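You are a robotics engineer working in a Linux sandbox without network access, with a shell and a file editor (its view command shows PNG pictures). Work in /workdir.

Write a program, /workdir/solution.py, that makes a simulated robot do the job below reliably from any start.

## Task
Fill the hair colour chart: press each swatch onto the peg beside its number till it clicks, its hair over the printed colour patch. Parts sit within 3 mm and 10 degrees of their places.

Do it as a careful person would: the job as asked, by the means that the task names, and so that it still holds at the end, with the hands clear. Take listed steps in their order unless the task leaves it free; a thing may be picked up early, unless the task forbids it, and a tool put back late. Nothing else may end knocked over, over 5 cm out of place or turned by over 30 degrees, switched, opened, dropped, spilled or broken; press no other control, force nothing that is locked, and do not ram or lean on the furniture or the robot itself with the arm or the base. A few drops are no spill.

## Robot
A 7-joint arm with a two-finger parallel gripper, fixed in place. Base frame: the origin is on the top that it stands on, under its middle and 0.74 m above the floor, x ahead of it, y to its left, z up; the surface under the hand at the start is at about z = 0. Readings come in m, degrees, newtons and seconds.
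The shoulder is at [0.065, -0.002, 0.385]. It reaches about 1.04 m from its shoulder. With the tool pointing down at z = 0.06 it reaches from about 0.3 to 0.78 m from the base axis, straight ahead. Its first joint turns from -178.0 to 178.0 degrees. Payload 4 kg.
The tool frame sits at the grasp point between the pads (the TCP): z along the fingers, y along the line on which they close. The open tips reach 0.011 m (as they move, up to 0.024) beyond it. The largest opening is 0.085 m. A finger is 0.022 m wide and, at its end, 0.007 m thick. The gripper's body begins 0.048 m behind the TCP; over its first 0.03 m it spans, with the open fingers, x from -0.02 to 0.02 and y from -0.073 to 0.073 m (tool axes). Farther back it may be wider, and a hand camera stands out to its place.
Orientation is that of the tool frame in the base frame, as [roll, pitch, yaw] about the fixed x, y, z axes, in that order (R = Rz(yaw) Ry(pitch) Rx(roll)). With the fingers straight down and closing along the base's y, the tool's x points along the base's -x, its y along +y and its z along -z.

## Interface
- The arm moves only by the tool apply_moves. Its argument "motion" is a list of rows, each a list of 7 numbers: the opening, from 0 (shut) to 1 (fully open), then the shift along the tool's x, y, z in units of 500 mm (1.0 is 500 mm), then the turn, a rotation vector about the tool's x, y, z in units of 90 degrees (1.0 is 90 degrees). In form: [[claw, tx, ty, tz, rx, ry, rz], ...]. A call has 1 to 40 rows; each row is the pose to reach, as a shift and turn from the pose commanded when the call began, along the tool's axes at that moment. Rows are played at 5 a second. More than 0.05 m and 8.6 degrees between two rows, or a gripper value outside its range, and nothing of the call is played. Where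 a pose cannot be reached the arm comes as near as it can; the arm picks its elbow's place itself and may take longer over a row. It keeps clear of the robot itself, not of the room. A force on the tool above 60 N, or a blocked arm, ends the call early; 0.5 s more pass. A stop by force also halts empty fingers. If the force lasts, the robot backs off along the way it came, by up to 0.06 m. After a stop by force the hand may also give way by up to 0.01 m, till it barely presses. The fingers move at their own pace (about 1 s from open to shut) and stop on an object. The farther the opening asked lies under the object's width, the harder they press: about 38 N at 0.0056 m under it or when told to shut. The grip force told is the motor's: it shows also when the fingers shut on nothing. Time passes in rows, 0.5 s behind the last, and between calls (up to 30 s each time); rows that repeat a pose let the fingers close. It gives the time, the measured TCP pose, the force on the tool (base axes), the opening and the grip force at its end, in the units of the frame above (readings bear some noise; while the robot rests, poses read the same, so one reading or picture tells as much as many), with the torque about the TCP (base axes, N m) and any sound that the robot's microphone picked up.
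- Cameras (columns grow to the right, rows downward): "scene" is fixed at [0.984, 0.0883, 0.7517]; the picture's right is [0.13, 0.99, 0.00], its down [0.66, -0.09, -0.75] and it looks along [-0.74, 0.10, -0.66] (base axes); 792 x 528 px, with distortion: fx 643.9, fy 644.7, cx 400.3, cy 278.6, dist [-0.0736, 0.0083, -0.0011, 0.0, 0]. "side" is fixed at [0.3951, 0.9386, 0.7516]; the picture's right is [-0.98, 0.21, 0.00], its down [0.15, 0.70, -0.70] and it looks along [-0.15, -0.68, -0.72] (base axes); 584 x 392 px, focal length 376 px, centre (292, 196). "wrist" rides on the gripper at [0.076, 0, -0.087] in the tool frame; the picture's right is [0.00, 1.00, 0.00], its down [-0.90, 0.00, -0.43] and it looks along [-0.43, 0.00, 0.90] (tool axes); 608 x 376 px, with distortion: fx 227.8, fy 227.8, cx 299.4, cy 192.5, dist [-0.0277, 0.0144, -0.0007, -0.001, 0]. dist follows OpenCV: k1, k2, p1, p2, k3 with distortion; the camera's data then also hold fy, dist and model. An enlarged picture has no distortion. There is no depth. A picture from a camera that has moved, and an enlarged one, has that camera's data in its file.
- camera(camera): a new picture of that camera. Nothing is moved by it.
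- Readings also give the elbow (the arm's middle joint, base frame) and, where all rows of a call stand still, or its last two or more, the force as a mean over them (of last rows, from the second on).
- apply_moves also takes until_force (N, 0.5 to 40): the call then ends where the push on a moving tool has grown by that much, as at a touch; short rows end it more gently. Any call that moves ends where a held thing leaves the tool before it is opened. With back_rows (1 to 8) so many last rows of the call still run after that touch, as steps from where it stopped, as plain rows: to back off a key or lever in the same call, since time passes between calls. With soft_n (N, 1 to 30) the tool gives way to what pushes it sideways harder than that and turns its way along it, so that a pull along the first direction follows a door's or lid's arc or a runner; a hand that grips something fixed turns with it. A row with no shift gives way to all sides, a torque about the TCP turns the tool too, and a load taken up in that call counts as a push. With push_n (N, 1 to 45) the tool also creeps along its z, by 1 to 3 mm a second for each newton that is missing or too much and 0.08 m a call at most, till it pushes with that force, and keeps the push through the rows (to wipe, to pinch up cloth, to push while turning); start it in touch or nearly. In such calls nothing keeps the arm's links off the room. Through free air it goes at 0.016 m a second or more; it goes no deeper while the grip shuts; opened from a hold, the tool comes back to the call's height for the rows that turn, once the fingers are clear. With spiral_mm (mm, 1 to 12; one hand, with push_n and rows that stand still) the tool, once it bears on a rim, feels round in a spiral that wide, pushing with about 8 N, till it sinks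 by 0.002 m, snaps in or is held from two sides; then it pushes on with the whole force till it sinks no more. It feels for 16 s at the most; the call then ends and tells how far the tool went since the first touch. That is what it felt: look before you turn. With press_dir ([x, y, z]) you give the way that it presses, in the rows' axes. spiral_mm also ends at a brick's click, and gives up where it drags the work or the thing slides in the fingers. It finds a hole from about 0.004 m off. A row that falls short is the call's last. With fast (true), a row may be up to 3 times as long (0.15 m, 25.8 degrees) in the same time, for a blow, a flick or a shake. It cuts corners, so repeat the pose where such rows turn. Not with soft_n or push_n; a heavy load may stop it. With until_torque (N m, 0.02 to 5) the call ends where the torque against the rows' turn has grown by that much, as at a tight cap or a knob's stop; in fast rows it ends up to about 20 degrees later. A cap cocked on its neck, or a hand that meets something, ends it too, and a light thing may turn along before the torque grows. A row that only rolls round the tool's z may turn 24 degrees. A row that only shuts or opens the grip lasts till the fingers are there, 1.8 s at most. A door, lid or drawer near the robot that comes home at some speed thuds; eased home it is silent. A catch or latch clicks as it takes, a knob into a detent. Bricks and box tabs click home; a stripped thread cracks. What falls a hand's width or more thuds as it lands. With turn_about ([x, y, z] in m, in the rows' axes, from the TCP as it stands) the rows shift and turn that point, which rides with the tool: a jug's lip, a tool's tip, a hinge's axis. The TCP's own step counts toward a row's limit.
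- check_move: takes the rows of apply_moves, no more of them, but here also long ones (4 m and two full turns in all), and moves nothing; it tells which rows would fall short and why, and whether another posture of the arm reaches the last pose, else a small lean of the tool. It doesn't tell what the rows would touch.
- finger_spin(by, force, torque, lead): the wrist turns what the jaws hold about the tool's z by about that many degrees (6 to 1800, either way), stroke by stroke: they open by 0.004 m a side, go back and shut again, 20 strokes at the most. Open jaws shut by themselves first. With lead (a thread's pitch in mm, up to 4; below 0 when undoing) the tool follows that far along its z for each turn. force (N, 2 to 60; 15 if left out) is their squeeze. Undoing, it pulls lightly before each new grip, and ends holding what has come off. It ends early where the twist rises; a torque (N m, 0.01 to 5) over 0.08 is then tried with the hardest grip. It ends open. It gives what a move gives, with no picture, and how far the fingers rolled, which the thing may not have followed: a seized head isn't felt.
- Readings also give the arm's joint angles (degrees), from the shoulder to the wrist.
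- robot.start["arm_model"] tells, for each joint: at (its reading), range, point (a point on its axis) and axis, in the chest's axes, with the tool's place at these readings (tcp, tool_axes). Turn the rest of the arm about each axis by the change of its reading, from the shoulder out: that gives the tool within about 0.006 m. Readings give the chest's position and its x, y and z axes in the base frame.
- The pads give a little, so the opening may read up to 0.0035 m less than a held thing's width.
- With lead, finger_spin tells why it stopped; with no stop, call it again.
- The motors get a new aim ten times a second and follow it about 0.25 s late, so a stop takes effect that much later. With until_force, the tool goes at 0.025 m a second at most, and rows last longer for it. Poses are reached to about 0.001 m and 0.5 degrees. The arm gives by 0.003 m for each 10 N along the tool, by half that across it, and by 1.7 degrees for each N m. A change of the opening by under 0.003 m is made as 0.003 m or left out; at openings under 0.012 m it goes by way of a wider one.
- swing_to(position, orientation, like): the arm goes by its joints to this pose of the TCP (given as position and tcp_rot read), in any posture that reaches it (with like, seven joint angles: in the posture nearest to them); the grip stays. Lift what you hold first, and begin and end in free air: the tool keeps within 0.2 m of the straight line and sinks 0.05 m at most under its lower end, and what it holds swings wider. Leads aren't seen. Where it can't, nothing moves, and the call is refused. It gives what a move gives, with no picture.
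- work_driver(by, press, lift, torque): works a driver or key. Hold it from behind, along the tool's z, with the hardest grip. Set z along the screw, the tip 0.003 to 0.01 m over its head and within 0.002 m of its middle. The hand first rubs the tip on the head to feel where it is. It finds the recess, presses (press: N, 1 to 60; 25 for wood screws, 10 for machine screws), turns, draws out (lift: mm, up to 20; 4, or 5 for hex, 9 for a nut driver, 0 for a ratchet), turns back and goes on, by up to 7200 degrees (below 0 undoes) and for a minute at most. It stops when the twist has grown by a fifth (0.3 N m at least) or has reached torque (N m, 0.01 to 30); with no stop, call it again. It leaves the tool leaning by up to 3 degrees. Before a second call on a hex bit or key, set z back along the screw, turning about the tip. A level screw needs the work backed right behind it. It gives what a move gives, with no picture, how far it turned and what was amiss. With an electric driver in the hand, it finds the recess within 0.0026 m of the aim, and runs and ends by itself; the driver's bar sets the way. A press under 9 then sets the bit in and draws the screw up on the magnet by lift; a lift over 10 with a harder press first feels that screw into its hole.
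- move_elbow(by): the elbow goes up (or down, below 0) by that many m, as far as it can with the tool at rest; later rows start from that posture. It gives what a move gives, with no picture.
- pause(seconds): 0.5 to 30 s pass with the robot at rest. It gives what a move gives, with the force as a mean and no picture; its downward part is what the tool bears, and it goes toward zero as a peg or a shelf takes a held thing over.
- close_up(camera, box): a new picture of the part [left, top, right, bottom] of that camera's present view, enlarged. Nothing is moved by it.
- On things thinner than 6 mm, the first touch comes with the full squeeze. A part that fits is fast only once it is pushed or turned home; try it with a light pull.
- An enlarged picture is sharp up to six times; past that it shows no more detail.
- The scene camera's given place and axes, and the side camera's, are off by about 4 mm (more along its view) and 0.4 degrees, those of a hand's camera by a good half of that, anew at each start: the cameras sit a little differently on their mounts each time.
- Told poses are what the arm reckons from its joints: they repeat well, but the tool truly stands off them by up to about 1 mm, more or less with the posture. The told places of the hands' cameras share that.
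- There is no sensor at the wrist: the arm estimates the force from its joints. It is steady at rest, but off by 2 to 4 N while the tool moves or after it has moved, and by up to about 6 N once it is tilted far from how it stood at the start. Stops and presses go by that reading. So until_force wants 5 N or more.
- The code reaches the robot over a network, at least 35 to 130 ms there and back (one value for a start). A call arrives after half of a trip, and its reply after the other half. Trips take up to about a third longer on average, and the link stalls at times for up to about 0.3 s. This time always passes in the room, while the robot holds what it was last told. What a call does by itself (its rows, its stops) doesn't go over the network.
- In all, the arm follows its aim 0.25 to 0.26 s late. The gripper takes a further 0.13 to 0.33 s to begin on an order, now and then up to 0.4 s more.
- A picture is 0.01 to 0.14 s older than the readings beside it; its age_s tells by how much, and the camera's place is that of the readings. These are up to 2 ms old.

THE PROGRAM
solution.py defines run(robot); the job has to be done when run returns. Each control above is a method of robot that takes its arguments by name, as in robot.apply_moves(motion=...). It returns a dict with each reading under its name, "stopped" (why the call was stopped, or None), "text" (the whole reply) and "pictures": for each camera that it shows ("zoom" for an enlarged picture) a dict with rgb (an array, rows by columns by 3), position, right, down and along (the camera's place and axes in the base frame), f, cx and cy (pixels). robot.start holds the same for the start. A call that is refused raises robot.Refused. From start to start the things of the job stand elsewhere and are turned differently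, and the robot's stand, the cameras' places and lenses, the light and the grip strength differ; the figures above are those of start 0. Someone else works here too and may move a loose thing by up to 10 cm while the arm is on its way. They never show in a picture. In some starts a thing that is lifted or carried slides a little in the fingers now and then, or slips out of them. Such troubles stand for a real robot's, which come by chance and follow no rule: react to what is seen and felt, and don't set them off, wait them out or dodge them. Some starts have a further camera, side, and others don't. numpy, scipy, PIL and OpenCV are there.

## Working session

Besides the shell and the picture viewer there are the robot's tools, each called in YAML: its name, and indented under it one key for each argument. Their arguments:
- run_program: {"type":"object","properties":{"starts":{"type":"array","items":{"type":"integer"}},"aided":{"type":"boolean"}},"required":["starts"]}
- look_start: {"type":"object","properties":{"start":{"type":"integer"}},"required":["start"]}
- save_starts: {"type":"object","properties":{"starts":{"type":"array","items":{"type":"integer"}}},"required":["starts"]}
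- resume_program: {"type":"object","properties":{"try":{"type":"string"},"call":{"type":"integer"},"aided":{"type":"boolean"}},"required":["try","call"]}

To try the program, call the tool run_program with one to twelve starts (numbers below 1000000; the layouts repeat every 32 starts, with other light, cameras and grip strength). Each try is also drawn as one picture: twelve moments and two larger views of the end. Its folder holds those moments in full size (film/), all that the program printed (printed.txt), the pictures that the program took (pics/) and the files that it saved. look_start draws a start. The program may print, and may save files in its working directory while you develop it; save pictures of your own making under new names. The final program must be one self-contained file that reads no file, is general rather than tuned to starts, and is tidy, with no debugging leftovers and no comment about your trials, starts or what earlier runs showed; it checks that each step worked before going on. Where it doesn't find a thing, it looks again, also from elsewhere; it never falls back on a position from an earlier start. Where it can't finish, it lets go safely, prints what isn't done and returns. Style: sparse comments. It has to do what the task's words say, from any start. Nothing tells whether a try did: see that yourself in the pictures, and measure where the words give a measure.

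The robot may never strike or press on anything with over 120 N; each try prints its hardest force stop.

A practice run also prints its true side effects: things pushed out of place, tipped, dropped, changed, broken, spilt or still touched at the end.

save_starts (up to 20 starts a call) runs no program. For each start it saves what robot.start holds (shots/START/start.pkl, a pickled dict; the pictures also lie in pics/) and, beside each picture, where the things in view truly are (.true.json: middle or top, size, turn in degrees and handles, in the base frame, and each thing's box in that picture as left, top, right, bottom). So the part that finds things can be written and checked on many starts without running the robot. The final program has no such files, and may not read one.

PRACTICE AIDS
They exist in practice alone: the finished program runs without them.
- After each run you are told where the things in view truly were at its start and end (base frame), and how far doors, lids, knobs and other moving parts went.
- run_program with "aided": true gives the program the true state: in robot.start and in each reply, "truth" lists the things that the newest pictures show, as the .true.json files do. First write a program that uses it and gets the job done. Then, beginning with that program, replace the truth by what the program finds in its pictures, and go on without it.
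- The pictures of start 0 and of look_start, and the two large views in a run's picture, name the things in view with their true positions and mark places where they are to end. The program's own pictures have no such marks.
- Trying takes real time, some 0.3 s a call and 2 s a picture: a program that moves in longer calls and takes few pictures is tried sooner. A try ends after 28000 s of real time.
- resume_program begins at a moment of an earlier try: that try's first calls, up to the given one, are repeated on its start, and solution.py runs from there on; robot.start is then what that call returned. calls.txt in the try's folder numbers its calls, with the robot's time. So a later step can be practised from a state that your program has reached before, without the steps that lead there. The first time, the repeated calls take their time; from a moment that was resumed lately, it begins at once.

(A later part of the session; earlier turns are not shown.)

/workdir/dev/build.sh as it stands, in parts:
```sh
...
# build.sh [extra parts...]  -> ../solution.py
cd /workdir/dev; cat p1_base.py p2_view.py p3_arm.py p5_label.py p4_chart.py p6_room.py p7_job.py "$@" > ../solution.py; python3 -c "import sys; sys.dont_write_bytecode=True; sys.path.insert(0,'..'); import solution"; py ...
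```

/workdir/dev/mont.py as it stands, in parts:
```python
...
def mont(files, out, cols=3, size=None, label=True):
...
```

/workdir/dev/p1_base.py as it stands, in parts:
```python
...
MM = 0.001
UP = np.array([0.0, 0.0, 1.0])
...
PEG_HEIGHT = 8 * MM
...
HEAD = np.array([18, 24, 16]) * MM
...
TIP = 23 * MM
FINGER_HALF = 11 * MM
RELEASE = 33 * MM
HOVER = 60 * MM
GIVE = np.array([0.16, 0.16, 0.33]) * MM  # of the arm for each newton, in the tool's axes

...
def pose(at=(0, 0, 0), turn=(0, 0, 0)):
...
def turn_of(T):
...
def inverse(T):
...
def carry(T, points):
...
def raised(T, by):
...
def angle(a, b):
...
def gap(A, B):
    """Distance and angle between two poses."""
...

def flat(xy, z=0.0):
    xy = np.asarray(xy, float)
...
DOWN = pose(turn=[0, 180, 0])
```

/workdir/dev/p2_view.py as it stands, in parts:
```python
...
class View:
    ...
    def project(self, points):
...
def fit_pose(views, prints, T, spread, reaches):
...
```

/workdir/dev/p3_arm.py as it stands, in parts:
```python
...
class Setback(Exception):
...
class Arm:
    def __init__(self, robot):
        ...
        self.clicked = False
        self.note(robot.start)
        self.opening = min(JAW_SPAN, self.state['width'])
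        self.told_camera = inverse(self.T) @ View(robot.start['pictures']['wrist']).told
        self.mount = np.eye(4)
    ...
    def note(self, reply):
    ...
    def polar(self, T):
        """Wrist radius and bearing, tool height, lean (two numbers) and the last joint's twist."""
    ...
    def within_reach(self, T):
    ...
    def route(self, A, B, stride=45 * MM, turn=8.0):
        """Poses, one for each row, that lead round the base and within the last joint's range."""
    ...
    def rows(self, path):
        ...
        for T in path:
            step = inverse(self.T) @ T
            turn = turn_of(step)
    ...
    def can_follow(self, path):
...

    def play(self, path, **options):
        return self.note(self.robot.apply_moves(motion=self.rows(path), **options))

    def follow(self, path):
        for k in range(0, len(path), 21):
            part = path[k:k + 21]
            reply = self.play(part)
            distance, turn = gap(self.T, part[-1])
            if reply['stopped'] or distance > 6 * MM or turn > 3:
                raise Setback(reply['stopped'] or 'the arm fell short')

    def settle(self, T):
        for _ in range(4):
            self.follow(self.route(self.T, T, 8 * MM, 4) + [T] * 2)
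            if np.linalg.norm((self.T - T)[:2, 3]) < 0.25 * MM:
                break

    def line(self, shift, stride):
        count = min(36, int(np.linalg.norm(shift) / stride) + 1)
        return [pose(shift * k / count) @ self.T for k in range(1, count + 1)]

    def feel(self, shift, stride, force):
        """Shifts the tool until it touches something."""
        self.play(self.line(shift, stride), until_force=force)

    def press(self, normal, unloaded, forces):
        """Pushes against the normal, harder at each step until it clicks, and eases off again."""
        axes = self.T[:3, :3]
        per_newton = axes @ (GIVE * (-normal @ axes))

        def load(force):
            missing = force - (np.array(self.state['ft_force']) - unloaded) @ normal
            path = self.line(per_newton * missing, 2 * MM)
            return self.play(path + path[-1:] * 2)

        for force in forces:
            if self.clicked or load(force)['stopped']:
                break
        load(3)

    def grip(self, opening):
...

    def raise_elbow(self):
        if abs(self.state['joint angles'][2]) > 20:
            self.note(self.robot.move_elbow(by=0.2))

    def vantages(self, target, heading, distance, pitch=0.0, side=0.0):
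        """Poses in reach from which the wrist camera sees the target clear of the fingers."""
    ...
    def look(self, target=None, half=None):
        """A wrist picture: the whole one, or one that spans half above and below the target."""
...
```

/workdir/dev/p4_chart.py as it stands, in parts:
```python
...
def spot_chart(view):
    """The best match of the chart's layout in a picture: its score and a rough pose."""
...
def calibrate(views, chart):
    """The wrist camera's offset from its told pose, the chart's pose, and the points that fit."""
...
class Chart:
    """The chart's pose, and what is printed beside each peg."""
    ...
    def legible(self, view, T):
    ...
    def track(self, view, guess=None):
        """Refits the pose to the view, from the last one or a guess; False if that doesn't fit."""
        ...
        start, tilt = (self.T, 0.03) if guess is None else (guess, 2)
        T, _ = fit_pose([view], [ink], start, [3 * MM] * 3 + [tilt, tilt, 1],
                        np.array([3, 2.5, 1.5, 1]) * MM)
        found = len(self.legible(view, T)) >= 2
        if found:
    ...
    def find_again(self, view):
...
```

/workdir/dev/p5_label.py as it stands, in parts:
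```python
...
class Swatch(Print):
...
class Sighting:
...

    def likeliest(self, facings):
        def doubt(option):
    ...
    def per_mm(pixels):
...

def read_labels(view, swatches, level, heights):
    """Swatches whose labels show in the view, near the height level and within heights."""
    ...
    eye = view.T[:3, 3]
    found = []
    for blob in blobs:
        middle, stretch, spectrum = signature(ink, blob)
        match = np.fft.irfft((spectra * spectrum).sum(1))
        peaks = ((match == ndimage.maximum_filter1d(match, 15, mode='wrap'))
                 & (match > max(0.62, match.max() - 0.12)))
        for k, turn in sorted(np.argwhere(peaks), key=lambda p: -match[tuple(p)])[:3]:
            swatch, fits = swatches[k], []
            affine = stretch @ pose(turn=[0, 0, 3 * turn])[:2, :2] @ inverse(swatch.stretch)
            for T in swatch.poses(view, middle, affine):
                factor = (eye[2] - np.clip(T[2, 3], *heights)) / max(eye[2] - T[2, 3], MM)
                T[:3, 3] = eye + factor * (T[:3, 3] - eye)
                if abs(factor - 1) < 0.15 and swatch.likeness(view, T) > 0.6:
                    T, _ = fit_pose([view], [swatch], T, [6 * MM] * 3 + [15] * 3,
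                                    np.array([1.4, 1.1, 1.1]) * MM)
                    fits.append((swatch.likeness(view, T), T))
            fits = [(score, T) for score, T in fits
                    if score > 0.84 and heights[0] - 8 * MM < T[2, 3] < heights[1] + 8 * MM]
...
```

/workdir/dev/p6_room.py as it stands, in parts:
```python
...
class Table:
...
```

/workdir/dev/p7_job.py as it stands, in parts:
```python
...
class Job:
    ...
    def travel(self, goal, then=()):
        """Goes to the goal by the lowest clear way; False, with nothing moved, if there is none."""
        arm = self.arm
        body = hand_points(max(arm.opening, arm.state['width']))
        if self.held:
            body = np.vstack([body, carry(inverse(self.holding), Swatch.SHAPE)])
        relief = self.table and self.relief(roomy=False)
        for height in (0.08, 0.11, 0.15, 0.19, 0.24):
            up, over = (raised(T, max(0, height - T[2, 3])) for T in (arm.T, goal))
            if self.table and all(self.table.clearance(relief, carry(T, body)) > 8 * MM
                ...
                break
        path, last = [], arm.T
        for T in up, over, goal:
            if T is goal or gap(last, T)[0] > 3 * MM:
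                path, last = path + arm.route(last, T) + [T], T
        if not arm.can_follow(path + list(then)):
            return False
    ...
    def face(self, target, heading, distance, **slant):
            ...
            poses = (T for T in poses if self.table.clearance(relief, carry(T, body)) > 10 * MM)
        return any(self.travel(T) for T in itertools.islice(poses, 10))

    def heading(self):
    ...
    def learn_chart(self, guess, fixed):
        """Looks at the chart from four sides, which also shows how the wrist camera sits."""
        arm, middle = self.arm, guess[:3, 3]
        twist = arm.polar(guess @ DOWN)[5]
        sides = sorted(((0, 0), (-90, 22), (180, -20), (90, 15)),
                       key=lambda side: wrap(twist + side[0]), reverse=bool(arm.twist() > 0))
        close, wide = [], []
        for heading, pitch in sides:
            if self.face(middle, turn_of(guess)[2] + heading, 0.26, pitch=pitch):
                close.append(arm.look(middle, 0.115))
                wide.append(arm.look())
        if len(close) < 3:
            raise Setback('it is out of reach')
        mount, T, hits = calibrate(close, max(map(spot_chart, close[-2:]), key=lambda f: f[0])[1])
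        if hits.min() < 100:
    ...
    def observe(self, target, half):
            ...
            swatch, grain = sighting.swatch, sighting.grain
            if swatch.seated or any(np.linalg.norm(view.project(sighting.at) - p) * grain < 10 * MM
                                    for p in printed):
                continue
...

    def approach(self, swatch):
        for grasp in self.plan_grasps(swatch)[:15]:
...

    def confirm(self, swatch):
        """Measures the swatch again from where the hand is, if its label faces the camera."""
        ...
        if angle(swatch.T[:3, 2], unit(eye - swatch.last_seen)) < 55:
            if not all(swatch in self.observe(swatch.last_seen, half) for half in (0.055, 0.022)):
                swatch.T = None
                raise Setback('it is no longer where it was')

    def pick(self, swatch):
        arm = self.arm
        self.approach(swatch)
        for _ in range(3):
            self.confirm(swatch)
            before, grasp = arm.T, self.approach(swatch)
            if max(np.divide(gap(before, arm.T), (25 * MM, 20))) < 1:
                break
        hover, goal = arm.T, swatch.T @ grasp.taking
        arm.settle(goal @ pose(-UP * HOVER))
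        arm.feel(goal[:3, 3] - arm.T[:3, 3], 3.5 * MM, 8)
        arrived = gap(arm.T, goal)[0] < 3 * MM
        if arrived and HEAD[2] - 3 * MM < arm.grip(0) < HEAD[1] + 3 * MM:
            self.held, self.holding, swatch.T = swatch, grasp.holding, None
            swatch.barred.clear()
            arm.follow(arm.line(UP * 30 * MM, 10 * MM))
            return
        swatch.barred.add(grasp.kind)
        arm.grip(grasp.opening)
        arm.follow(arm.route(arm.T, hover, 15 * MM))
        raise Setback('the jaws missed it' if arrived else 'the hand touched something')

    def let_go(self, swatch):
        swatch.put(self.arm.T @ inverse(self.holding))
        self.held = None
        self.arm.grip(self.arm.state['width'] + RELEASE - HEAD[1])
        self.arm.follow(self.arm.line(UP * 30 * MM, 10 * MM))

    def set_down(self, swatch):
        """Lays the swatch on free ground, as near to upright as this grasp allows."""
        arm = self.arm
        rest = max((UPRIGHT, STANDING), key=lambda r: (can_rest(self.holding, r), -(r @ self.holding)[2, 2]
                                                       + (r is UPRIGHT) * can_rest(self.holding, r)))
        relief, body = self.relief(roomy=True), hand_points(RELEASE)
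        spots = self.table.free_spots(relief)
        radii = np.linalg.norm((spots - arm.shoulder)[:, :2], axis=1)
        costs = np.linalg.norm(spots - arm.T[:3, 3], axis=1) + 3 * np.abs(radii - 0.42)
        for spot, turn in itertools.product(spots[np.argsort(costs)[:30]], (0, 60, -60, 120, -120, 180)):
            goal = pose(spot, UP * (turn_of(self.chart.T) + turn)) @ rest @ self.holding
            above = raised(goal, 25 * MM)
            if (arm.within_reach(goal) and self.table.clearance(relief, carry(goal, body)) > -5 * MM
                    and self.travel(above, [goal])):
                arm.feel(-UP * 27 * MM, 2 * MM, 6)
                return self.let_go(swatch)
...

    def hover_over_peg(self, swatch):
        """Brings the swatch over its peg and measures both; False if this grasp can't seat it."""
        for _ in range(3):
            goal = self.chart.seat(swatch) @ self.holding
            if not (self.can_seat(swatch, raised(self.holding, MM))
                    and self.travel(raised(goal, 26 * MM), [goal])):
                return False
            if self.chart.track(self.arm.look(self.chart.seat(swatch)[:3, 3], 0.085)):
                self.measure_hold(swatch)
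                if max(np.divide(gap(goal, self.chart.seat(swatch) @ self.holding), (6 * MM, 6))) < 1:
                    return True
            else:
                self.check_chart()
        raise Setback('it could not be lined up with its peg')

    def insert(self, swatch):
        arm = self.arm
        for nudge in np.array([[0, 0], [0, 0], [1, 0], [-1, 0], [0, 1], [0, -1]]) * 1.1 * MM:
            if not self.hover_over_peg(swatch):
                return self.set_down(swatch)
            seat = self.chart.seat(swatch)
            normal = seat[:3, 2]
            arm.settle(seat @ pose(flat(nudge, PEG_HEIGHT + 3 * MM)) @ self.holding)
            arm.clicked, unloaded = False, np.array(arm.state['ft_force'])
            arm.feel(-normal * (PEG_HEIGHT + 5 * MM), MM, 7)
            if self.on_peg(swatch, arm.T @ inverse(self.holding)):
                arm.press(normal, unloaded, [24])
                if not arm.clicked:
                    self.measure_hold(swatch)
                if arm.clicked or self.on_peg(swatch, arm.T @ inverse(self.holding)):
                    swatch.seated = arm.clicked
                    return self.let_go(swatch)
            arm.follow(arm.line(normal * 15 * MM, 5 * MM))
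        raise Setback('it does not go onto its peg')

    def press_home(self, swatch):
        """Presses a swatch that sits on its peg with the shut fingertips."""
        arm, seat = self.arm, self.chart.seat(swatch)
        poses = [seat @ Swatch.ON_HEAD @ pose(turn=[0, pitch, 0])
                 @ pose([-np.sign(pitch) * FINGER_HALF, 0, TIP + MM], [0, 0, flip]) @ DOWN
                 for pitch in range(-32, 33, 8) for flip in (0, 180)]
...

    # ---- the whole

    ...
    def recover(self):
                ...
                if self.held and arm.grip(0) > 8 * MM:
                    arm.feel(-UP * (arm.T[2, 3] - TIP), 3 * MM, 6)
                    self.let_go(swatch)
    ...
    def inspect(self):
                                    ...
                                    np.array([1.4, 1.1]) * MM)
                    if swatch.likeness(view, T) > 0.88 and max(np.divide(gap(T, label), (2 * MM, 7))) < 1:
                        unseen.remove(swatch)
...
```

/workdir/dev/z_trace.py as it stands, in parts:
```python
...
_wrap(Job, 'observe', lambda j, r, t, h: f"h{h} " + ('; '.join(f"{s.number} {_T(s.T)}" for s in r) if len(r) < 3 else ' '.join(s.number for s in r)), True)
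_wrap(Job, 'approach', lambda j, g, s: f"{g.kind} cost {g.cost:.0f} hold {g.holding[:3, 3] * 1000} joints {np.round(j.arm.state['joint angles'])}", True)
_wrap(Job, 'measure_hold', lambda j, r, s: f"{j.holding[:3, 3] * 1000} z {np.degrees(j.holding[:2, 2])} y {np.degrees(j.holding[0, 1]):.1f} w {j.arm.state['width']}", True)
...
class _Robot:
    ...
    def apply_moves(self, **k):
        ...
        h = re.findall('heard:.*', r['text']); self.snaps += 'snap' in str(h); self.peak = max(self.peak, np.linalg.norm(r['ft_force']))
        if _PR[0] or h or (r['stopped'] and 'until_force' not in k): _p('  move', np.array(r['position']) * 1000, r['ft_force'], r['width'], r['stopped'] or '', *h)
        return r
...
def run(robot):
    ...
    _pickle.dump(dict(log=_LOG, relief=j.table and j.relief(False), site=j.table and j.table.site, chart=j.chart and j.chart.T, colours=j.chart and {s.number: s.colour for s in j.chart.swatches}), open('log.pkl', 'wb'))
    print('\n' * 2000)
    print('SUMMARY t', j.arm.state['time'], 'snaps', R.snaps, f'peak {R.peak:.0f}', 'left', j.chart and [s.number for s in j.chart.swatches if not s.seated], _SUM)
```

```bash
cd /workdir/dev; python3 - <<'E'
s=open('p1_base.py').read()
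s=s.replace('''def flat(xy''','''def alike(A, B, distance, turn):
    return all(np.less(gap(A, B), (distance, turn)))


def flat(xy''')
s=s.replace("GIVE = np.array([0.16, 0.16, 0.33])","GIVE = np.array([0.15, 0.15, 0.33])")
open('p1_base.py','w').write(s)

s=open('p3_arm.py').read()
s=s.replace('''        self.note(robot.start)
''','''        self.note(robot.start)
        self.aim = self.T
''')
s=s.replace("step = inverse(self.T) @ T","step = inverse(self.aim) @ T")
a=s.index('    def play('); b=s.index('    def raise_elbow')
s=s[:a]+'''    def play(self, path, **options):
        reply = self.note(self.robot.apply_moves(motion=self.rows(path), **options))
        # Rows count from the commanded pose, which the joints' friction hides in the readings.
        miss = inverse(path[-1]) @ self.T
        arrived = not reply['stopped'] and alike(self.T, path[-1], 2 * MM, 1)
        self.aim = path[-1] @ pose(0.4 * miss[:3, 3], 0.4 * turn_of(miss)) if arrived else self.T
        return reply

    def follow(self, path):
        for part in np.array_split(path, len(path) // 22 + 1):
            reply = self.play(part)
            if reply['stopped'] or not alike(self.T, part[-1], 6 * MM, 3):
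                raise Setback(reply['stopped'] or 'the arm fell short')

    def settle(self, T):
        for _ in range(3):
            self.follow(self.route(self.aim, T, 6 * MM, 3) + [T])
            if np.linalg.norm((self.T - T)[:2, 3]) < 0.7 * MM:
                break

    def line(self, shift, stride):
        count = min(36, int(np.linalg.norm(shift) / stride) + 1)
        return [pose(shift * k / count) @ self.aim for k in range(1, count + 1)]

    def feel(self, shift, stride):
        """Shifts the tool; True if that ended at a touch."""
        return bool(self.play(self.line(shift, stride), until_force=TOUCH)['stopped'])

    def press(self, normal, unloaded, forces):
        """Pushes against the normal, harder at each step, until it clicks."""
        axes = self.T[:3, :3]
        for force in forces:
            excess = np.array(self.state['ft_force']) - unloaded - force * normal
            path = self.line(axes @ (GIVE * (excess @ axes)), 2.5 * MM)
            if self.clicked or self.play(path + path[-1:])['stopped']:
                break

    def grip(self, opening):
        self.opening = opening
        return self.play([self.aim])['width']

'''+s[b:]
s=s.replace('''            self.note(self.robot.move_elbow(by=0.2))
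''','''            self.note(self.robot.move_elbow(by=0.2))
            self.aim = self.T
''')
open('p3_arm.py','w').write(s)

s=open('p1_base.py').read()
s=s.replace("HOVER = 60 * MM\n","HOVER = 55 * MM\nTOUCH = 7\n")
open('p1_base.py','w').write(s)

s=open('p4_chart.py').read()
s=s.replace('''        T, _ = fit_pose([view], [ink], start,''','''        T, hits = fit_pose([view], [ink], start,''').replace('''[tilt, tilt, 1],
                        np''','''[tilt, tilt, 1],
                           np''').replace("found = len(self.legible(view, T)) >= 2","found = hits[0] > 150 and len(self.legible(view, T)) >= (1 if guess is None else 3)")
open('p4_chart.py','w').write(s)

s=open('p7_job.py').read()
s=s.replace('''            up, over = (raised(T, max(0, height - T[2, 3])) for T in (arm.T, goal))''','''            up, over = (raised(T, max(0, height - T[2, 3])) for T in (arm.aim, goal))''')
s=s.replace('''        path, last = [], arm.T
        for T in up, over, goal:
            if T is goal or gap(last, T)[0] > 3 * MM:
                path, last = path + arm.route(last, T) + [T], T
''','''        path, last = [], arm.aim
        for T, stride in (up, 20 * MM), (over, 45 * MM), (goal, 20 * MM):
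            if not alike(last, T, MM, 1):
                path, last = path + arm.route(last, T, stride) + [T], T
        path = path[:-1] + [goal]
''')
s=s.replace('''        return any(self.travel(T) for T in itertools.islice(poses, 10))
''','''        for T in itertools.islice(poses, 10):
            try:
                if self.travel(T):
                    return True
            except Setback:
                if self.held:
                    raise
        return False
''')
s=s.replace('''        arm, middle = self.arm, guess[:3, 3]
        twist = arm.polar(guess @ DOWN)[5]
        sides = sorted(((0, 0), (-90, 22), (180, -20), (90, 15)),''','''        arm = self.arm
        twist = arm.polar(guess @ DOWN)[5]
        sides = sorted(((0, 0, -0.04), (-90, 22, 0.05), (180, -20, 0.04), (90, 15, -0.05)),''')
s=s.replace('''        for heading, pitch in sides:
            if self.face(middle, turn_of(guess)[2] + heading, 0.26, pitch=pitch):
                close.append(arm.look(middle, 0.115))
''','''        for heading, pitch, along in sides:
            target = carry(guess, [0, along, 0])
            if self.face(target, turn_of(guess)[2] + heading, 0.26, pitch=pitch):
                close.append(arm.look(target, 0.125))
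''')
s=s.replace("max(map(spot_chart, close[-2:]), key=lambda f: f[0])[1])","max(map(spot_chart, close), key=lambda f: f[0])[1])")
a=s.index('    def approach('); b=s.index('    def confirm(')
s=s[:a]+s[b:]
a=s.index('    def pick('); b=s.index('    def set_down(')
s=s[:a]+'''    def pick(self, swatch):
        arm = self.arm
        for looks in range(4):
            for grasp in self.plan_grasps(swatch)[:15]:
                goal, near, hover = (swatch.T @ grasp.taking @ pose(-UP * back)
                                     for back in (0, 20 * MM, HOVER))
                arm.opening = grasp.opening
                if looks and alike(arm.T, hover, 20 * MM, 18):
                    path = arm.route(arm.aim, near, 5 * MM, 3) + arm.route(near, goal, 3.5 * MM)
                    if arm.can_follow(path):
                        return self.take(swatch, grasp, path)
                elif self.travel(hover, [goal]):
                    break
            else:
                break
            self.confirm(swatch)
        for turn in (0, 120):
            if self.face(swatch.last_seen, self.heading() + turn, 0.22):
                self.map_round()
                self.observe(swatch.last_seen, 0.05)
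        swatch.barred.clear()
        raise Setback('the hand has no room round it')

    def take(self, swatch, grasp, path):
        arm = self.arm
        arm.play(path, until_force=TOUCH + 1)
        arrived = alike(arm.T, path[-1], 3 * MM, 3)
        if arrived and HEAD[2] - 3 * MM < arm.grip(0) < HEAD[1] + 3 * MM:
            self.held, self.holding, swatch.T = swatch, grasp.holding, None
            swatch.barred.clear()
            return
        swatch.barred.add(grasp.kind)
        arm.grip(grasp.opening + 4 * MM * arrived)
        arm.play(arm.line(-arm.T[:3, 2] * 40 * MM, 15 * MM))
        raise Setback('the jaws missed it' if arrived else 'the hand touched something')

    def let_go(self, swatch):
        arm = self.arm
        swatch.put(arm.T @ inverse(self.holding))
        self.held = None
        arm.grip(arm.state['width'] + RELEASE - HEAD[1])
        arm.play(arm.line(UP * 30 * MM, 12 * MM))

'''+s[b:]
s=s.replace("arm.feel(-UP * 27 * MM, 2 * MM, 6)","arm.feel(-UP * 18 * MM, 2 * MM)").replace("above = raised(goal, 25 * MM)","above = raised(goal, 14 * MM)")
s=s.replace("arm.feel(-UP * (arm.T[2, 3] - TIP), 3 * MM, 6)","arm.feel(-UP * (arm.T[2, 3] - TIP), 3 * MM)")
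a=s.index('    def hover_over_peg('); b=s.index('    # ---- the whole')
s=s[:a]+'''    def hover_over_peg(self, swatch):
        """Brings the swatch over its peg and measures both; False if this grasp can't seat it."""
        chart, checked = self.chart, False
        for _ in range(4):
            goal = chart.seat(swatch) @ self.holding
            if not (self.can_seat(swatch, raised(self.holding, MM))
                    and self.travel(raised(goal, 28 * MM), [goal])):
                return False
            if chart.track(self.arm.look(carry(chart.T, swatch.peg * [1, 0.7, 1]), 0.085)) or checked:
                self.measure_hold(swatch)
                if alike(goal, chart.seat(swatch) @ self.holding, 6 * MM, 6):
                    return True
            else:
                self.check_chart()
                checked = True
        raise Setback('it could not be lined up with its peg')

    def insert(self, swatch):
        arm = self.arm
        for nudge in np.array([[0, 0], [0, 0], [1, 0], [-1, 0], [0, 1], [0, -1]]) * 1.1 * MM:
            if not self.hover_over_peg(swatch):
                return self.set_down(swatch)
            seat = self.chart.seat(swatch)
            arm.settle(seat @ pose(flat(nudge, PEG_HEIGHT + 3 * MM)) @ self.holding)
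            arm.clicked = False
            arm.feel(-seat[:3, 2] * (PEG_HEIGHT + 6 * MM), 1.4 * MM)
            if arm.clicked or self.on_peg(swatch, arm.T @ inverse(self.holding)):
                self.let_go(swatch)
                swatch.seated = arm.clicked
                if not swatch.seated:
                    self.confirm(swatch, [0.022])
                return
            arm.play(arm.line(seat[:3, 2] * 15 * MM, 5 * MM))
        raise Setback('it does not go onto its peg')

    def press_home(self, swatch):
        """Presses a swatch that sits on its peg with the shut fingertips."""
        arm, seat = self.arm, self.chart.seat(swatch)
        poses = [seat @ Swatch.ON_HEAD @ pose(turn=[0, pitch, 0])
                 @ pose([-np.sign(pitch) * FINGER_HALF, 0, TIP + MM], [0, 0, flip]) @ DOWN
                 for pitch in range(-32, 33, 8) for flip in (0, 180)]
        poses.sort(key=lambda T: 3 * angle(T[:3, 2], -UP) + gap(T, arm.T)[1])
        arm.opening = 0
        if not any(self.travel(raised(T, 7 * MM), [T]) for T in poses if arm.within_reach(T)):
            raise Setback('it cannot be pressed from above')
        if arm.state['width'] > 3 * MM:
            arm.grip(0)
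        arm.clicked, unloaded = False, np.array(arm.state['ft_force'])
        if arm.feel(-seat[:3, 2] * 14 * MM, 2 * MM):
            arm.press(seat[:3, 2], unloaded, [38, 48, 53])
        arm.play(arm.line(seat[:3, 2] * 40 * MM, 14 * MM))
        swatch.seated = arm.clicked
        if not swatch.seated:
            swatch.T = None
            raise Setback('it did not click')

'''+s[b:]
s=s.replace("def confirm(self, swatch):","def confirm(self, swatch, halves=(0.055, 0.022)):").replace("for half in (0.055, 0.022)):\n                swatch.T = None","for half in halves):\n                swatch.T = None")
s=s.replace("max(np.divide(gap(T, label), (2 * MM, 7))) < 1","alike(T, label, 2 * MM, 7)")
s=s.replace("for height in (0.08, 0.11,","for height in (0.077, 0.11,")
open('p7_job.py','w').write(s)

s=open('z_trace.py').read()
s=s.replace("""_wrap(Job, 'approach', lambda j, g, s: f"{g.kind}""","""_take = Job.take
def _tk(j, s, g, path):
    _p('take', s.number, f"{g.kind}""").replace("""joints {np.round(j.arm.state['joint angles'])}", True)""","""joints {np.round(j.arm.state['joint angles'])}"); return _take(j, s, g, path)
Job.take = _tk""")
s=s.replace("(r['stopped'] and 'until_force' not in k)","(r['stopped'] and k.get('until_force') != TOUCH)")
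s=s.replace("print('\\n' * 2000)","print(' ' * 2500)")
open('z_trace.py','w').write(s)
E
./build.sh z_trace.py
cat > t9.py <<'E'
exec(''.join(open(f).read() for f in ('p1_base.py','p2_view.py','p3_arm.py','p5_label.py','p4_chart.py')))
import pickle,time,sys
from mont import mont
np.set_printoptions(suppress=True,linewidth=160,precision=3)
L=pickle.load(open(f'../runs/007_start19/log.pkl','rb'))
vs=[View(p) for n,p in L['log'] if n=='chart']
M,C,h=calibrate(vs,spot_chart(vs[0])[1])
v=View(L['log'][6][1],M)
ims=[cv2.resize(v.rgb[160:260,290:400,::-1].astype(np.uint8),None,fx=4,fy=4,interpolation=cv2.INTER_NEAREST)]
for r in (9,5):
    kernel=np.ones((2*r+1,)*2,np.uint8); smooth=cv2.GaussianBlur(v.rgb.mean(2),(0,0),0.5)
    ink = 1 - (smooth + 8) / (cv2.morphologyEx(smooth, cv2.MORPH_CLOSE, kernel) + 8)
    mask = ink > np.maximum(0.5 * cv2.dilate(ink, kernel), 0.13)
    ims.append(cv2.resize(np.dstack([ink*300,ink*300,mask*255]).clip(0,255)[160:260,290:400].astype(np.uint8),None,fx=4,fy=4,interpolation=cv2.INTER_NEAREST))
mont(ims,'../v/m.png',3,None)
E
python3 t9.py
```

```text
1409 ../solution.py
```

View /workdir/v/m.png

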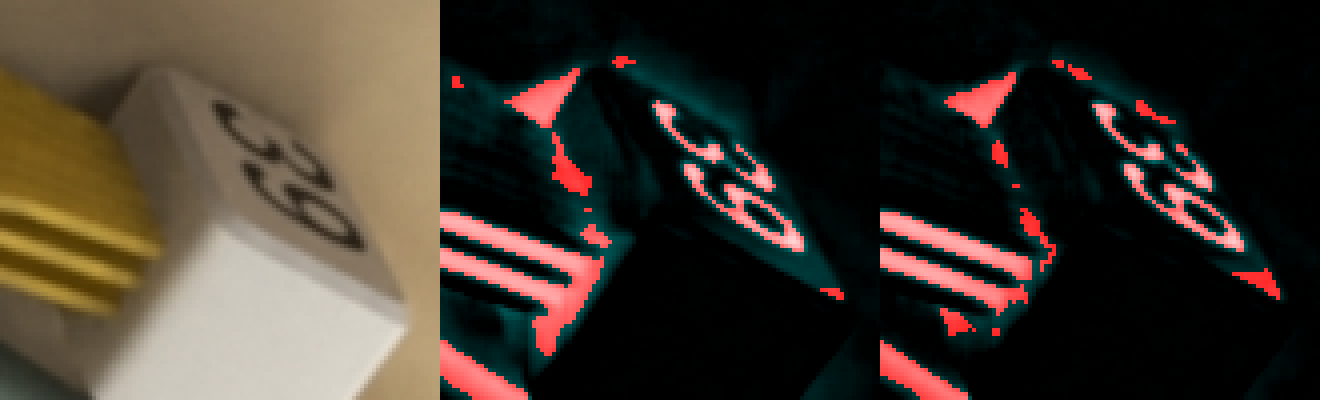

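```bash
cd /workdir/dev; python3 - <<'E'
s=open('p5_label.py').read()
a=s.index("    mask = ink > np.maximum(0.5"); b=s.index("def read_labels")
s=s[:a]+'''    found = []
    for share in (0.5, 0.3):
        mask = ink > np.maximum(share * cv2.dilate(ink, kernel), 0.13)
        _, parts, stats, middles = cv2.connectedComponentsWithStats(mask.astype(np.uint8))
        middles = np.nan_to_num(middles)
        scales = per_mm(middles)
        areas, lengths = stats[:, 4] / scales ** 2, stats[:, 2:4].max(1) / scales
        blobs = {}
        for k in np.flatnonzero((areas > 6) & (areas < 170) & (lengths < 30) & (stats[:, 4] > 12)):
            left, top, width, height = stats[k, :4]
            blobs[k] = np.argwhere(parts[top:top + height, left:left + width] == k) + [top, left]
        found += [np.vstack([blobs[a], blobs[b]]) for a, b in itertools.combinations(blobs, 2)
                  if np.hypot(*(middles[a] - middles[b])) < 12.5 * scales[a]] + list(blobs.values())
    return cv2.GaussianBlur(ink, (0, 0), 0.25 * scale), found


'''+s[b:]
s=s.replace('''    for blob in blobs:
        middle, stretch''','''    for blob in blobs:
        if any(s.likeness > 0.97 and s.covers(view, blob.mean(0)[::-1]) for s in found):
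            continue
        middle, stretch''')
s=s.replace('''    def likeliest(''','''    def covers(self, view, pixel):
        return np.linalg.norm(view.project(self.at) - pixel) * self.grain < 10 * MM

    def likeliest(''')
open('p5_label.py','w').write(s)
s=open('p7_job.py').read()
s=s.replace('''any(np.linalg.norm(view.project(sighting.at) - p) * grain < 10 * MM
                                    for p in printed):''','''any(sighting.covers(view, pixel) for pixel in printed):''')
open('p7_job.py','w').write(s)
E
cat > t9.py <<'E'
exec(''.join(open(f).read() for f in ('p1_base.py','p2_view.py','p3_arm.py','p5_label.py','p4_chart.py')))
import pickle,time,sys
np.set_printoptions(suppress=True,linewidth=160,precision=3)
L=pickle.load(open(f'../runs/007_start19/log.pkl','rb'))
vs=[View(p) for n,p in L['log'] if n=='chart']
M,C,h=calibrate(vs,spot_chart(vs[0])[1])
ch=Chart(C,[View(p,M) for n,p in L['log'] if n=='chart'])
for k in (4,5,6):
    for s in read_labels(View(L['log'][k][1],M),ch.swatches,0.02,(0.008,0.055)): print(k,s.swatch.number,s.likeness,s.merit,[(sc,carry(T,[.0155,0,.008]),T[:3,2]) for sc,T in s.options])
L=pickle.load(open(f'../runs/009_start0/log.pkl','rb'))
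for k in (23,31,39,44):
    ch.T=L['chart']; v=View(L['log'][k][1]); print(k,ch.track(v),ch.T[:3,3],len(ch.legible(v,ch.T)))
for k in (24,115):
    ch.T=L['chart']@pose([0.06,-0.07,0],[0,0,17]); v=View(L['log'][k][1]); t=time.process_time(); print(k,ch.find_again(v),ch.T[:3,3],turn_of(ch.T),len(ch.legible(v,ch.T)),time.process_time()-t)
E
python3 t9.py; ./build.sh z_trace.py
```

```text
6 39 0.9444032311439514 0.92520016 [(0.9102045297622681, array([ 0.218, -0.024, -0.004]), array([ 0.895, -0.174,  0.41 ])), (0.9444032311439514, array([ 0.231, -0.032,  0.009]), array([-0.988, -0.156,  0.018]))]
23 True [0.346 0.259 0.022] 1
31 True [0.347 0.259 0.022] 1
39 True [0.346 0.259 0.022] 6
44 True [0.345 0.26  0.022] 7
24 True [0.345 0.26  0.022] [ 0.062  0.016 -0.5  ] 14 0.534527507
115 True [0.346 0.261 0.022] [ 0.101 -0.002 -0.54 ] 14 0.497477666
1415 ../solution.py
```

run_program:
  starts: [4,19,52,55,42,43,46,49,50,57,60,34]

```text
start 4: the program ran to its end; ended at 773 s after 626 calls; force stops 1, the hardest at 60 N; side effects: none; picture: runs/011_start4/film.png
truly, at the start (base frame, m): black hair swatch middle [0.324, -0.182, 0.015], turned -39.0 degrees; chestnut hair swatch middle [0.358, -0.02, 0.012], turned 147.0 degrees; ash hair swatch middle [0.244, 0.471, 0.016], turned 82.0 degrees; golden hair swatch middle [0.301, 0.006, 0.016], turned -9.0 degrees; blonde hair swatch middle [0.318, 0.562, 0.016], turned -91.0 degrees; cherry hair swatch middle [0.3, 0.405, 0.016], turned 113.0 degrees; copper hair swatch middle [0.174, 0.458, 0.016], turned 167.0 degrees; honey hair swatch middle [0.196, -0.045, 0.016], turned 95.0 degrees; slate hair swatch middle [0.21, -0.097, 0.016], turned 179.0 degrees; silver hair swatch middle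 [0.196, 0.52, 0.016], turned 82.0 degrees; rose hair swatch middle [0.14, -0.157, 0.014], turned 27.0 degrees; violet hair swatch middle [0.196, 0.009, 0.016], turned 88.0 degrees; navy hair swatch middle [0.286, 0.523, 0.016], turned 95.0 degrees; lagoon hair swatch middle [0.316, -0.088, 0.016], turned -76.0 degrees; moss hair swatch middle [0.196, 0.589, 0.016], turned -71.0 degrees; hair colour chart middle [0.245, 0.21, 0.019], turned 90.0 degrees
truly, at the end (base frame, m): black hair swatch middle [0.192, 0.077, 0.03], turned 90.0 degrees; chestnut hair swatch middle [0.192, 0.137, 0.03], turned 90.0 degrees; ash hair swatch middle [0.192, 0.197, 0.03], turned 90.0 degrees; golden hair swatch middle [0.192, 0.257, 0.03], turned 90.0 degrees; blonde hair swatch middle [0.192, 0.317, 0.03], turned 90.0 degrees; cherry hair swatch middle [0.25, 0.077, 0.03], turned 90.0 degrees; copper hair swatch middle [0.25, 0.137, 0.03], turned 90.0 degrees; honey hair swatch middle [0.25, 0.197, 0.03], turned 90.0 degrees; slate hair swatch middle [0.25, 0.257, 0.03], turned 90.0 degrees; silver hair swatch middle [0.25, 0.317, 0.03], turned 90.0 degrees; rose hair swatch middle [0.308, 0.077, 0.03], turned 90.0 degrees; violet hair swatch middle [0.308, 0.137, 0.03], turned 90.0 degrees; navy hair swatch middle [0.308, 0.197, 0.03], turned 90.0 degrees; lagoon hair swatch middle [0.308, 0.257, 0.03], turned 90.0 degrees; moss hair swatch middle [0.308, 0.317, 0.03], turned 90.0 degrees; hair colour chart middle [0.245, 0.21, 0.019], turned 90.0 degrees
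                                                                                                                                                                                                                                                                                                                                                                                                                                                                                                                                                                                                                                                                                                                                                                                                                                                                                                                                                                                                                                                                                                                                                                                                                                                                                                                                                                                                                                                                                                                                                                                                                                                                                                                                                                                                                                                                                                                                                                                                                                                                                                                                                                                                                                     
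SUMMARY t 773.1 snaps 15 peak 44 left [] ['1 laid', '1 laid', '1@106: the jaws missed it', '1@121: the jaws missed it', '45@336: the jaws missed it', '45 laid', '48@395: it is no longer where it was', '1@585: its label does not show in the hand', '1 laid', '1 laid', '1 laid', '1 laid', '1 laid', '1 laid', '1 laid', '1@721: no grasp suits its peg']

start 19: the program ran to its end; ended at 1169 s after 907 calls; force stops 0; side effects: none; picture: runs/011_start19/film.png
truly, at the start (base frame, m): black hair swatch middle [0.386, -0.107, 0.016], turned 93.0 degrees; chestnut hair swatch middle [0.456, 0.006, 0.013], turned 68.0 degrees; ash hair swatch middle [0.419, 0.506, 0.016], turned 141.0 degrees; golden hair swatch middle [0.386, 0.061, 0.016], turned 95.0 degrees; blonde hair swatch middle [0.386, 0.629, 0.016], turned 93.0 degrees; cherry hair swatch middle [0.341, 0.449, 0.016], turned -88.0 degrees; copper hair swatch middle [0.296, 0.517, 0.016], turned 93.0 degrees; honey hair swatch middle [0.231, -0.034, 0.011], turned -75.0 degrees; slate hair swatch middle [0.316, -0.07, 0.016], turned 44.0 degrees; silver hair swatch middle [0.224, 0.587, 0.011], turned -34.0 degrees; rose hair swatch middle [0.266, -0.138, 0.016], turned -156.0 degrees; violet hair swatch middle [0.316, 0.04, 0.016], turned 4.0 degrees; navy hair swatch middle [0.386, 0.573, 0.016], turned 95.0 degrees; lagoon hair swatch middle [0.416, -0.062, 0.016], turned -77.0 degrees; moss hair swatch middle [0.296, 0.63, 0.016], turned 95.0 degrees; hair colour chart middle [0.345, 0.26, 0.019], turned 90.0 degrees
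truly, at the end (base frame, m): black hair swatch middle [0.292, 0.128, 0.03], turned 90.0 degrees; chestnut hair swatch middle [0.292, 0.188, 0.03], turned 90.0 degrees; ash hair swatch middle [0.292, 0.248, 0.03], turned 90.0 degrees; golden hair swatch middle [0.292, 0.308, 0.03], turned 91.0 degrees; blonde hair swatch middle [0.292, 0.368, 0.03], turned 90.0 degrees; cherry hair swatch middle [0.35, 0.127, 0.03], turned 90.0 degrees; copper hair swatch middle [0.35, 0.188, 0.03], turned 90.0 degrees; honey hair swatch middle [0.231, -0.034, 0.011], turned -75.0 degrees; slate hair swatch middle [0.35, 0.308, 0.03], turned 90.0 degrees; silver hair swatch middle [0.35, 0.368, 0.03], turned 90.0 degrees; rose hair swatch middle [0.408, 0.128, 0.03], turned 90.0 degrees; violet hair swatch middle [0.408, 0.188, 0.03], turned 90.0 degrees; navy hair swatch middle [0.408, 0.248, 0.03], turned 90.0 degrees; lagoon hair swatch middle [0.408, 0.308, 0.03], turned 90.0 degrees; moss hair swatch middle [0.408, 0.367, 0.03], turned 90.0 degrees; hair colour chart middle [0.345, 0.261, 0.019], turned 90.0 degrees
                                                                                                                                                                                                                                                                                                                                                                                                                                                                                                                                                                                                                                                                                                                                                                                                                                                                                                                                                                                                                                                                                                                                                                                                                                                                                                                         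                                                                                                                                                                                                                                                                                                                                                                                                                                                                                                                                                                                                                                                                                                                                                                                                                                                                                                   
SUMMARY t 1168.9 snaps 14 peak 42 left ['39'] ['39@244: it was not found', '39@409: it is no longer where it was', '52@696: the hand has no room round it', '52@733: the hand has no room round it', '39@916: it is no longer where it was', '39@975: it is no longer where it was', '39@1103: it is no longer where it was', '39@1162: it is no longer where it was']

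start 52: the program ran to its end; ended at 492 s after 415 calls; force stops 0; side effects: none; picture: runs/011_start52/film.png
truly, at the start (base frame, m): black hair swatch middle [0.197, -0.207, 0.016], turned 48.0 degrees; chestnut hair swatch middle [0.316, -0.175, 0.014], turned -119.0 degrees; ash hair swatch middle [0.685, 0.182, 0.012], turned 167.0 degrees; golden hair swatch middle [0.316, -0.088, 0.016], turned 50.0 degrees; blonde hair swatch middle [0.718, 0.313, 0.016], turned 48.0 degrees; cherry hair swatch middle [0.599, 0.195, 0.016], turned 49.0 degrees; copper hair swatch middle [0.575, 0.298, 0.016], turned 48.0 degrees; honey hair swatch middle [0.211, -0.07, 0.016], turned 179.0 degrees; slate hair swatch middle [0.172, -0.105, 0.016], turned 44.0 degrees; silver hair swatch middle [0.578, 0.376, 0.015], turned -70.0 degrees; rose hair swatch middle [0.142, -0.145, 0.016], turned 5.0 degrees; violet hair swatch middle [0.251, -0.026, 0.016], turned 43.0 degrees; navy hair swatch middle [0.678, 0.274, 0.016], turned 50.0 degrees; lagoon hair swatch middle [0.237, -0.167, 0.016], turned 50.0 degrees; moss hair swatch middle [0.654, 0.377, 0.016], turned 50.0 degrees
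truly, at the end (base frame, m): black hair swatch middle [0.297, 0.025, 0.03], turned 45.0 degrees; chestnut hair swatch middle [0.339, 0.068, 0.03], turned 45.0 degrees; ash hair swatch middle [0.381, 0.11, 0.03], turned 44.0 degrees; golden hair swatch middle [0.424, 0.153, 0.03], turned 45.0 degrees; blonde hair swatch middle [0.466, 0.195, 0.03], turned 45.0 degrees; cherry hair swatch middle [0.338, -0.016, 0.03], turned 45.0 degrees; copper hair swatch middle [0.38, 0.027, 0.03], turned 46.0 degrees; honey hair swatch middle [0.423, 0.069, 0.03], turned 45.0 degrees; slate hair swatch middle [0.465, 0.112, 0.03], turned 45.0 degrees; silver hair swatch middle [0.508, 0.154, 0.03], turned 45.0 degrees; rose hair swatch middle [0.142, -0.147, 0.016], turned 11.0 degrees; violet hair swatch middle [0.421, -0.014, 0.03], turned 45.0 degrees; navy hair swatch middle [0.464, 0.028, 0.03], turned 45.0 degrees; lagoon hair swatch middle [0.506, 0.071, 0.03], turned 46.0 degrees; moss hair swatch middle [0.548, 0.113, 0.03], turned 45.0 degrees; hair colour chart middle [0.429, 0.082, 0.019], turned 45.0 degrees
                                                                                                                                                                                                                                                                                                                                                                                                                                                                                                                                                                                                                                                                                                                                                                                                                                                                                                                                                                                                                                                                                                                                                                                                                                                                                                                      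                                                                                                                                                                                                                                                                                                                                                                                                                                                                                                                                                                                                                                                                                                                                                                                                                                                                                                                                                                         
SUMMARY t 491.4 snaps 14 peak 48 left ['52'] ['52@339: the hand has no room round it', '52@342: the hand has no room round it', '52@457: the hand has no room round it', '52@467: the hand has no room round it', '52@475: the hand has no room round it', '52@484: the hand has no room round it']

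start 55: the program ran to its end; ended at 535 s after 430 calls; force stops 0; side effects: none; picture: runs/011_start55/film.png
truly, at the start (base frame, m): black hair swatch middle [0.345, -0.175, 0.016], turned 160.0 degrees; chestnut hair swatch middle [0.401, -0.048, 0.014], turned -157.0 degrees; ash hair swatch middle [0.401, 0.481, 0.013], turned -3.0 degrees; golden hair swatch middle [0.336, 0.011, 0.016], turned 95.0 degrees; blonde hair swatch middle [0.402, 0.56, 0.013], turned -9.0 degrees; cherry hair swatch middle [0.291, 0.438, 0.016], turned -148.0 degrees; copper hair swatch middle [0.225, 0.459, 0.016], turned -94.0 degrees; honey hair swatch middle [0.264, -0.049, 0.016], turned -92.0 degrees; slate hair swatch middle [0.23, -0.105, 0.016], turned 80.0 degrees; silver hair swatch middle [0.246, 0.52, 0.016], turned 82.0 degrees; rose hair swatch middle [0.271, -0.194, 0.013], turned -165.0 degrees; violet hair swatch middle [0.245, 0.01, 0.016], turned -63.0 degrees; navy hair swatch middle [0.336, 0.523, 0.016], turned 95.0 degrees; lagoon hair swatch middle [0.309, -0.104, 0.016], turned 4.0 degrees; moss hair swatch middle [0.246, 0.579, 0.016], turned 95.0 degrees; hair colour chart middle [0.295, 0.21, 0.019], turned 90.0 degrees
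truly, at the end (base frame, m): black hair swatch middle [0.242, 0.077, 0.03], turned 90.0 degrees; chestnut hair swatch middle [0.242, 0.137, 0.03], turned 90.0 degrees; ash hair swatch middle [0.242, 0.197, 0.03], turned 90.0 degrees; golden hair swatch middle [0.242, 0.257, 0.03], turned 90.0 degrees; blonde hair swatch middle [0.242, 0.317, 0.03], turned 90.0 degrees; cherry hair swatch middle [0.3, 0.077, 0.03], turned 90.0 degrees; copper hair swatch middle [0.3, 0.137, 0.03], turned 90.0 degrees; honey hair swatch middle [0.3, 0.197, 0.03], turned 90.0 degrees; slate hair swatch middle [0.3, 0.257, 0.03], turned 90.0 degrees; silver hair swatch middle [0.3, 0.317, 0.03], turned 90.0 degrees; rose hair swatch middle [0.358, 0.077, 0.03], turned 90.0 degrees; violet hair swatch middle [0.358, 0.137, 0.03], turned 89.0 degrees; navy hair swatch middle [0.358, 0.197, 0.03], turned 90.0 degrees; lagoon hair swatch middle [0.358, 0.257, 0.03], turned 90.0 degrees; moss hair swatch middle [0.358, 0.317, 0.03], turned 90.0 degrees; hair colour chart middle [0.295, 0.21, 0.019], turned 90.0 degrees
                                                                                                                                                                                                                                                                                                                                                                                                                                                                                                                                                                                                                                                                                                                                                                                                                                                                                                                                                                                                                                                                                                                                                                                                                                                                                                                                   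                                                                                                                                                                                                                                                                                                                                                                                                                                                                                                                                                                                                                                                                                                                                                                                                                                                                                                                                                                                                                                                                                                                                    
SUMMARY t 535.0 snaps 15 peak 46 left [] ['8@160: stopped in row 9: the held thing left the tool; the commande', '10 laid']

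start 42: the program ran to its end; ended at 476 s after 395 calls; force stops 0; side effects: none; picture: runs/011_start42/film.png
truly, at the start (base frame, m): black hair swatch middle [0.427, -0.053, 0.016], turned -90.0 degrees; chestnut hair swatch middle [0.386, 0.054, 0.016], turned 90.0 degrees; ash hair swatch middle [0.386, 0.564, 0.016], turned 85.0 degrees; golden hair swatch middle [0.438, 0.072, 0.016], turned 0.0 degrees; blonde hair swatch middle [0.386, 0.679, 0.016], turned 93.0 degrees; cherry hair swatch middle [0.454, 0.532, 0.013], turned 28.0 degrees; copper hair swatch middle [0.296, 0.567, 0.016], turned 93.0 degrees; honey hair swatch middle [0.296, 0.055, 0.016], turned 95.0 degrees; slate hair swatch middle [0.296, -0.002, 0.016], turned 89.0 degrees; silver hair swatch middle [0.25, 0.624, 0.015], turned -137.0 degrees; rose hair swatch middle [0.296, -0.056, 0.016], turned 98.0 degrees; violet hair swatch middle [0.304, 0.095, 0.016], turned 92.0 degrees; navy hair swatch middle [0.369, 0.62, 0.016], turned -143.0 degrees; lagoon hair swatch middle [0.386, -0.001, 0.016], turned 95.0 degrees; moss hair swatch middle [0.27, 0.69, 0.016], turned 125.0 degrees; hair colour chart middle [0.345, 0.31, 0.019], turned 90.0 degrees
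truly, at the end (base frame, m): black hair swatch middle [0.292, 0.178, 0.03], turned 90.0 degrees; chestnut hair swatch middle [0.292, 0.238, 0.03], turned 90.0 degrees; ash hair swatch middle [0.292, 0.298, 0.03], turned 90.0 degrees; golden hair swatch middle [0.292, 0.357, 0.03], turned 89.0 degrees; blonde hair swatch middle [0.292, 0.418, 0.03], turned 90.0 degrees; cherry hair swatch middle [0.35, 0.178, 0.03], turned 92.0 degrees; copper hair swatch middle [0.35, 0.237, 0.03], turned 90.0 degrees; honey hair swatch middle [0.35, 0.298, 0.03], turned 90.0 degrees; slate hair swatch middle [0.35, 0.357, 0.03], turned 90.0 degrees; silver hair swatch middle [0.35, 0.418, 0.03], turned 90.0 degrees; rose hair swatch middle [0.408, 0.177, 0.03], turned 90.0 degrees; violet hair swatch middle [0.408, 0.237, 0.03], turned 90.0 degrees; navy hair swatch middle [0.408, 0.297, 0.03], turned 90.0 degrees; lagoon hair swatch middle [0.408, 0.357, 0.03], turned 90.0 degrees; moss hair swatch middle [0.408, 0.418, 0.03], turned 90.0 degrees; hair colour chart middle [0.346, 0.311, 0.019], turned 90.0 degrees
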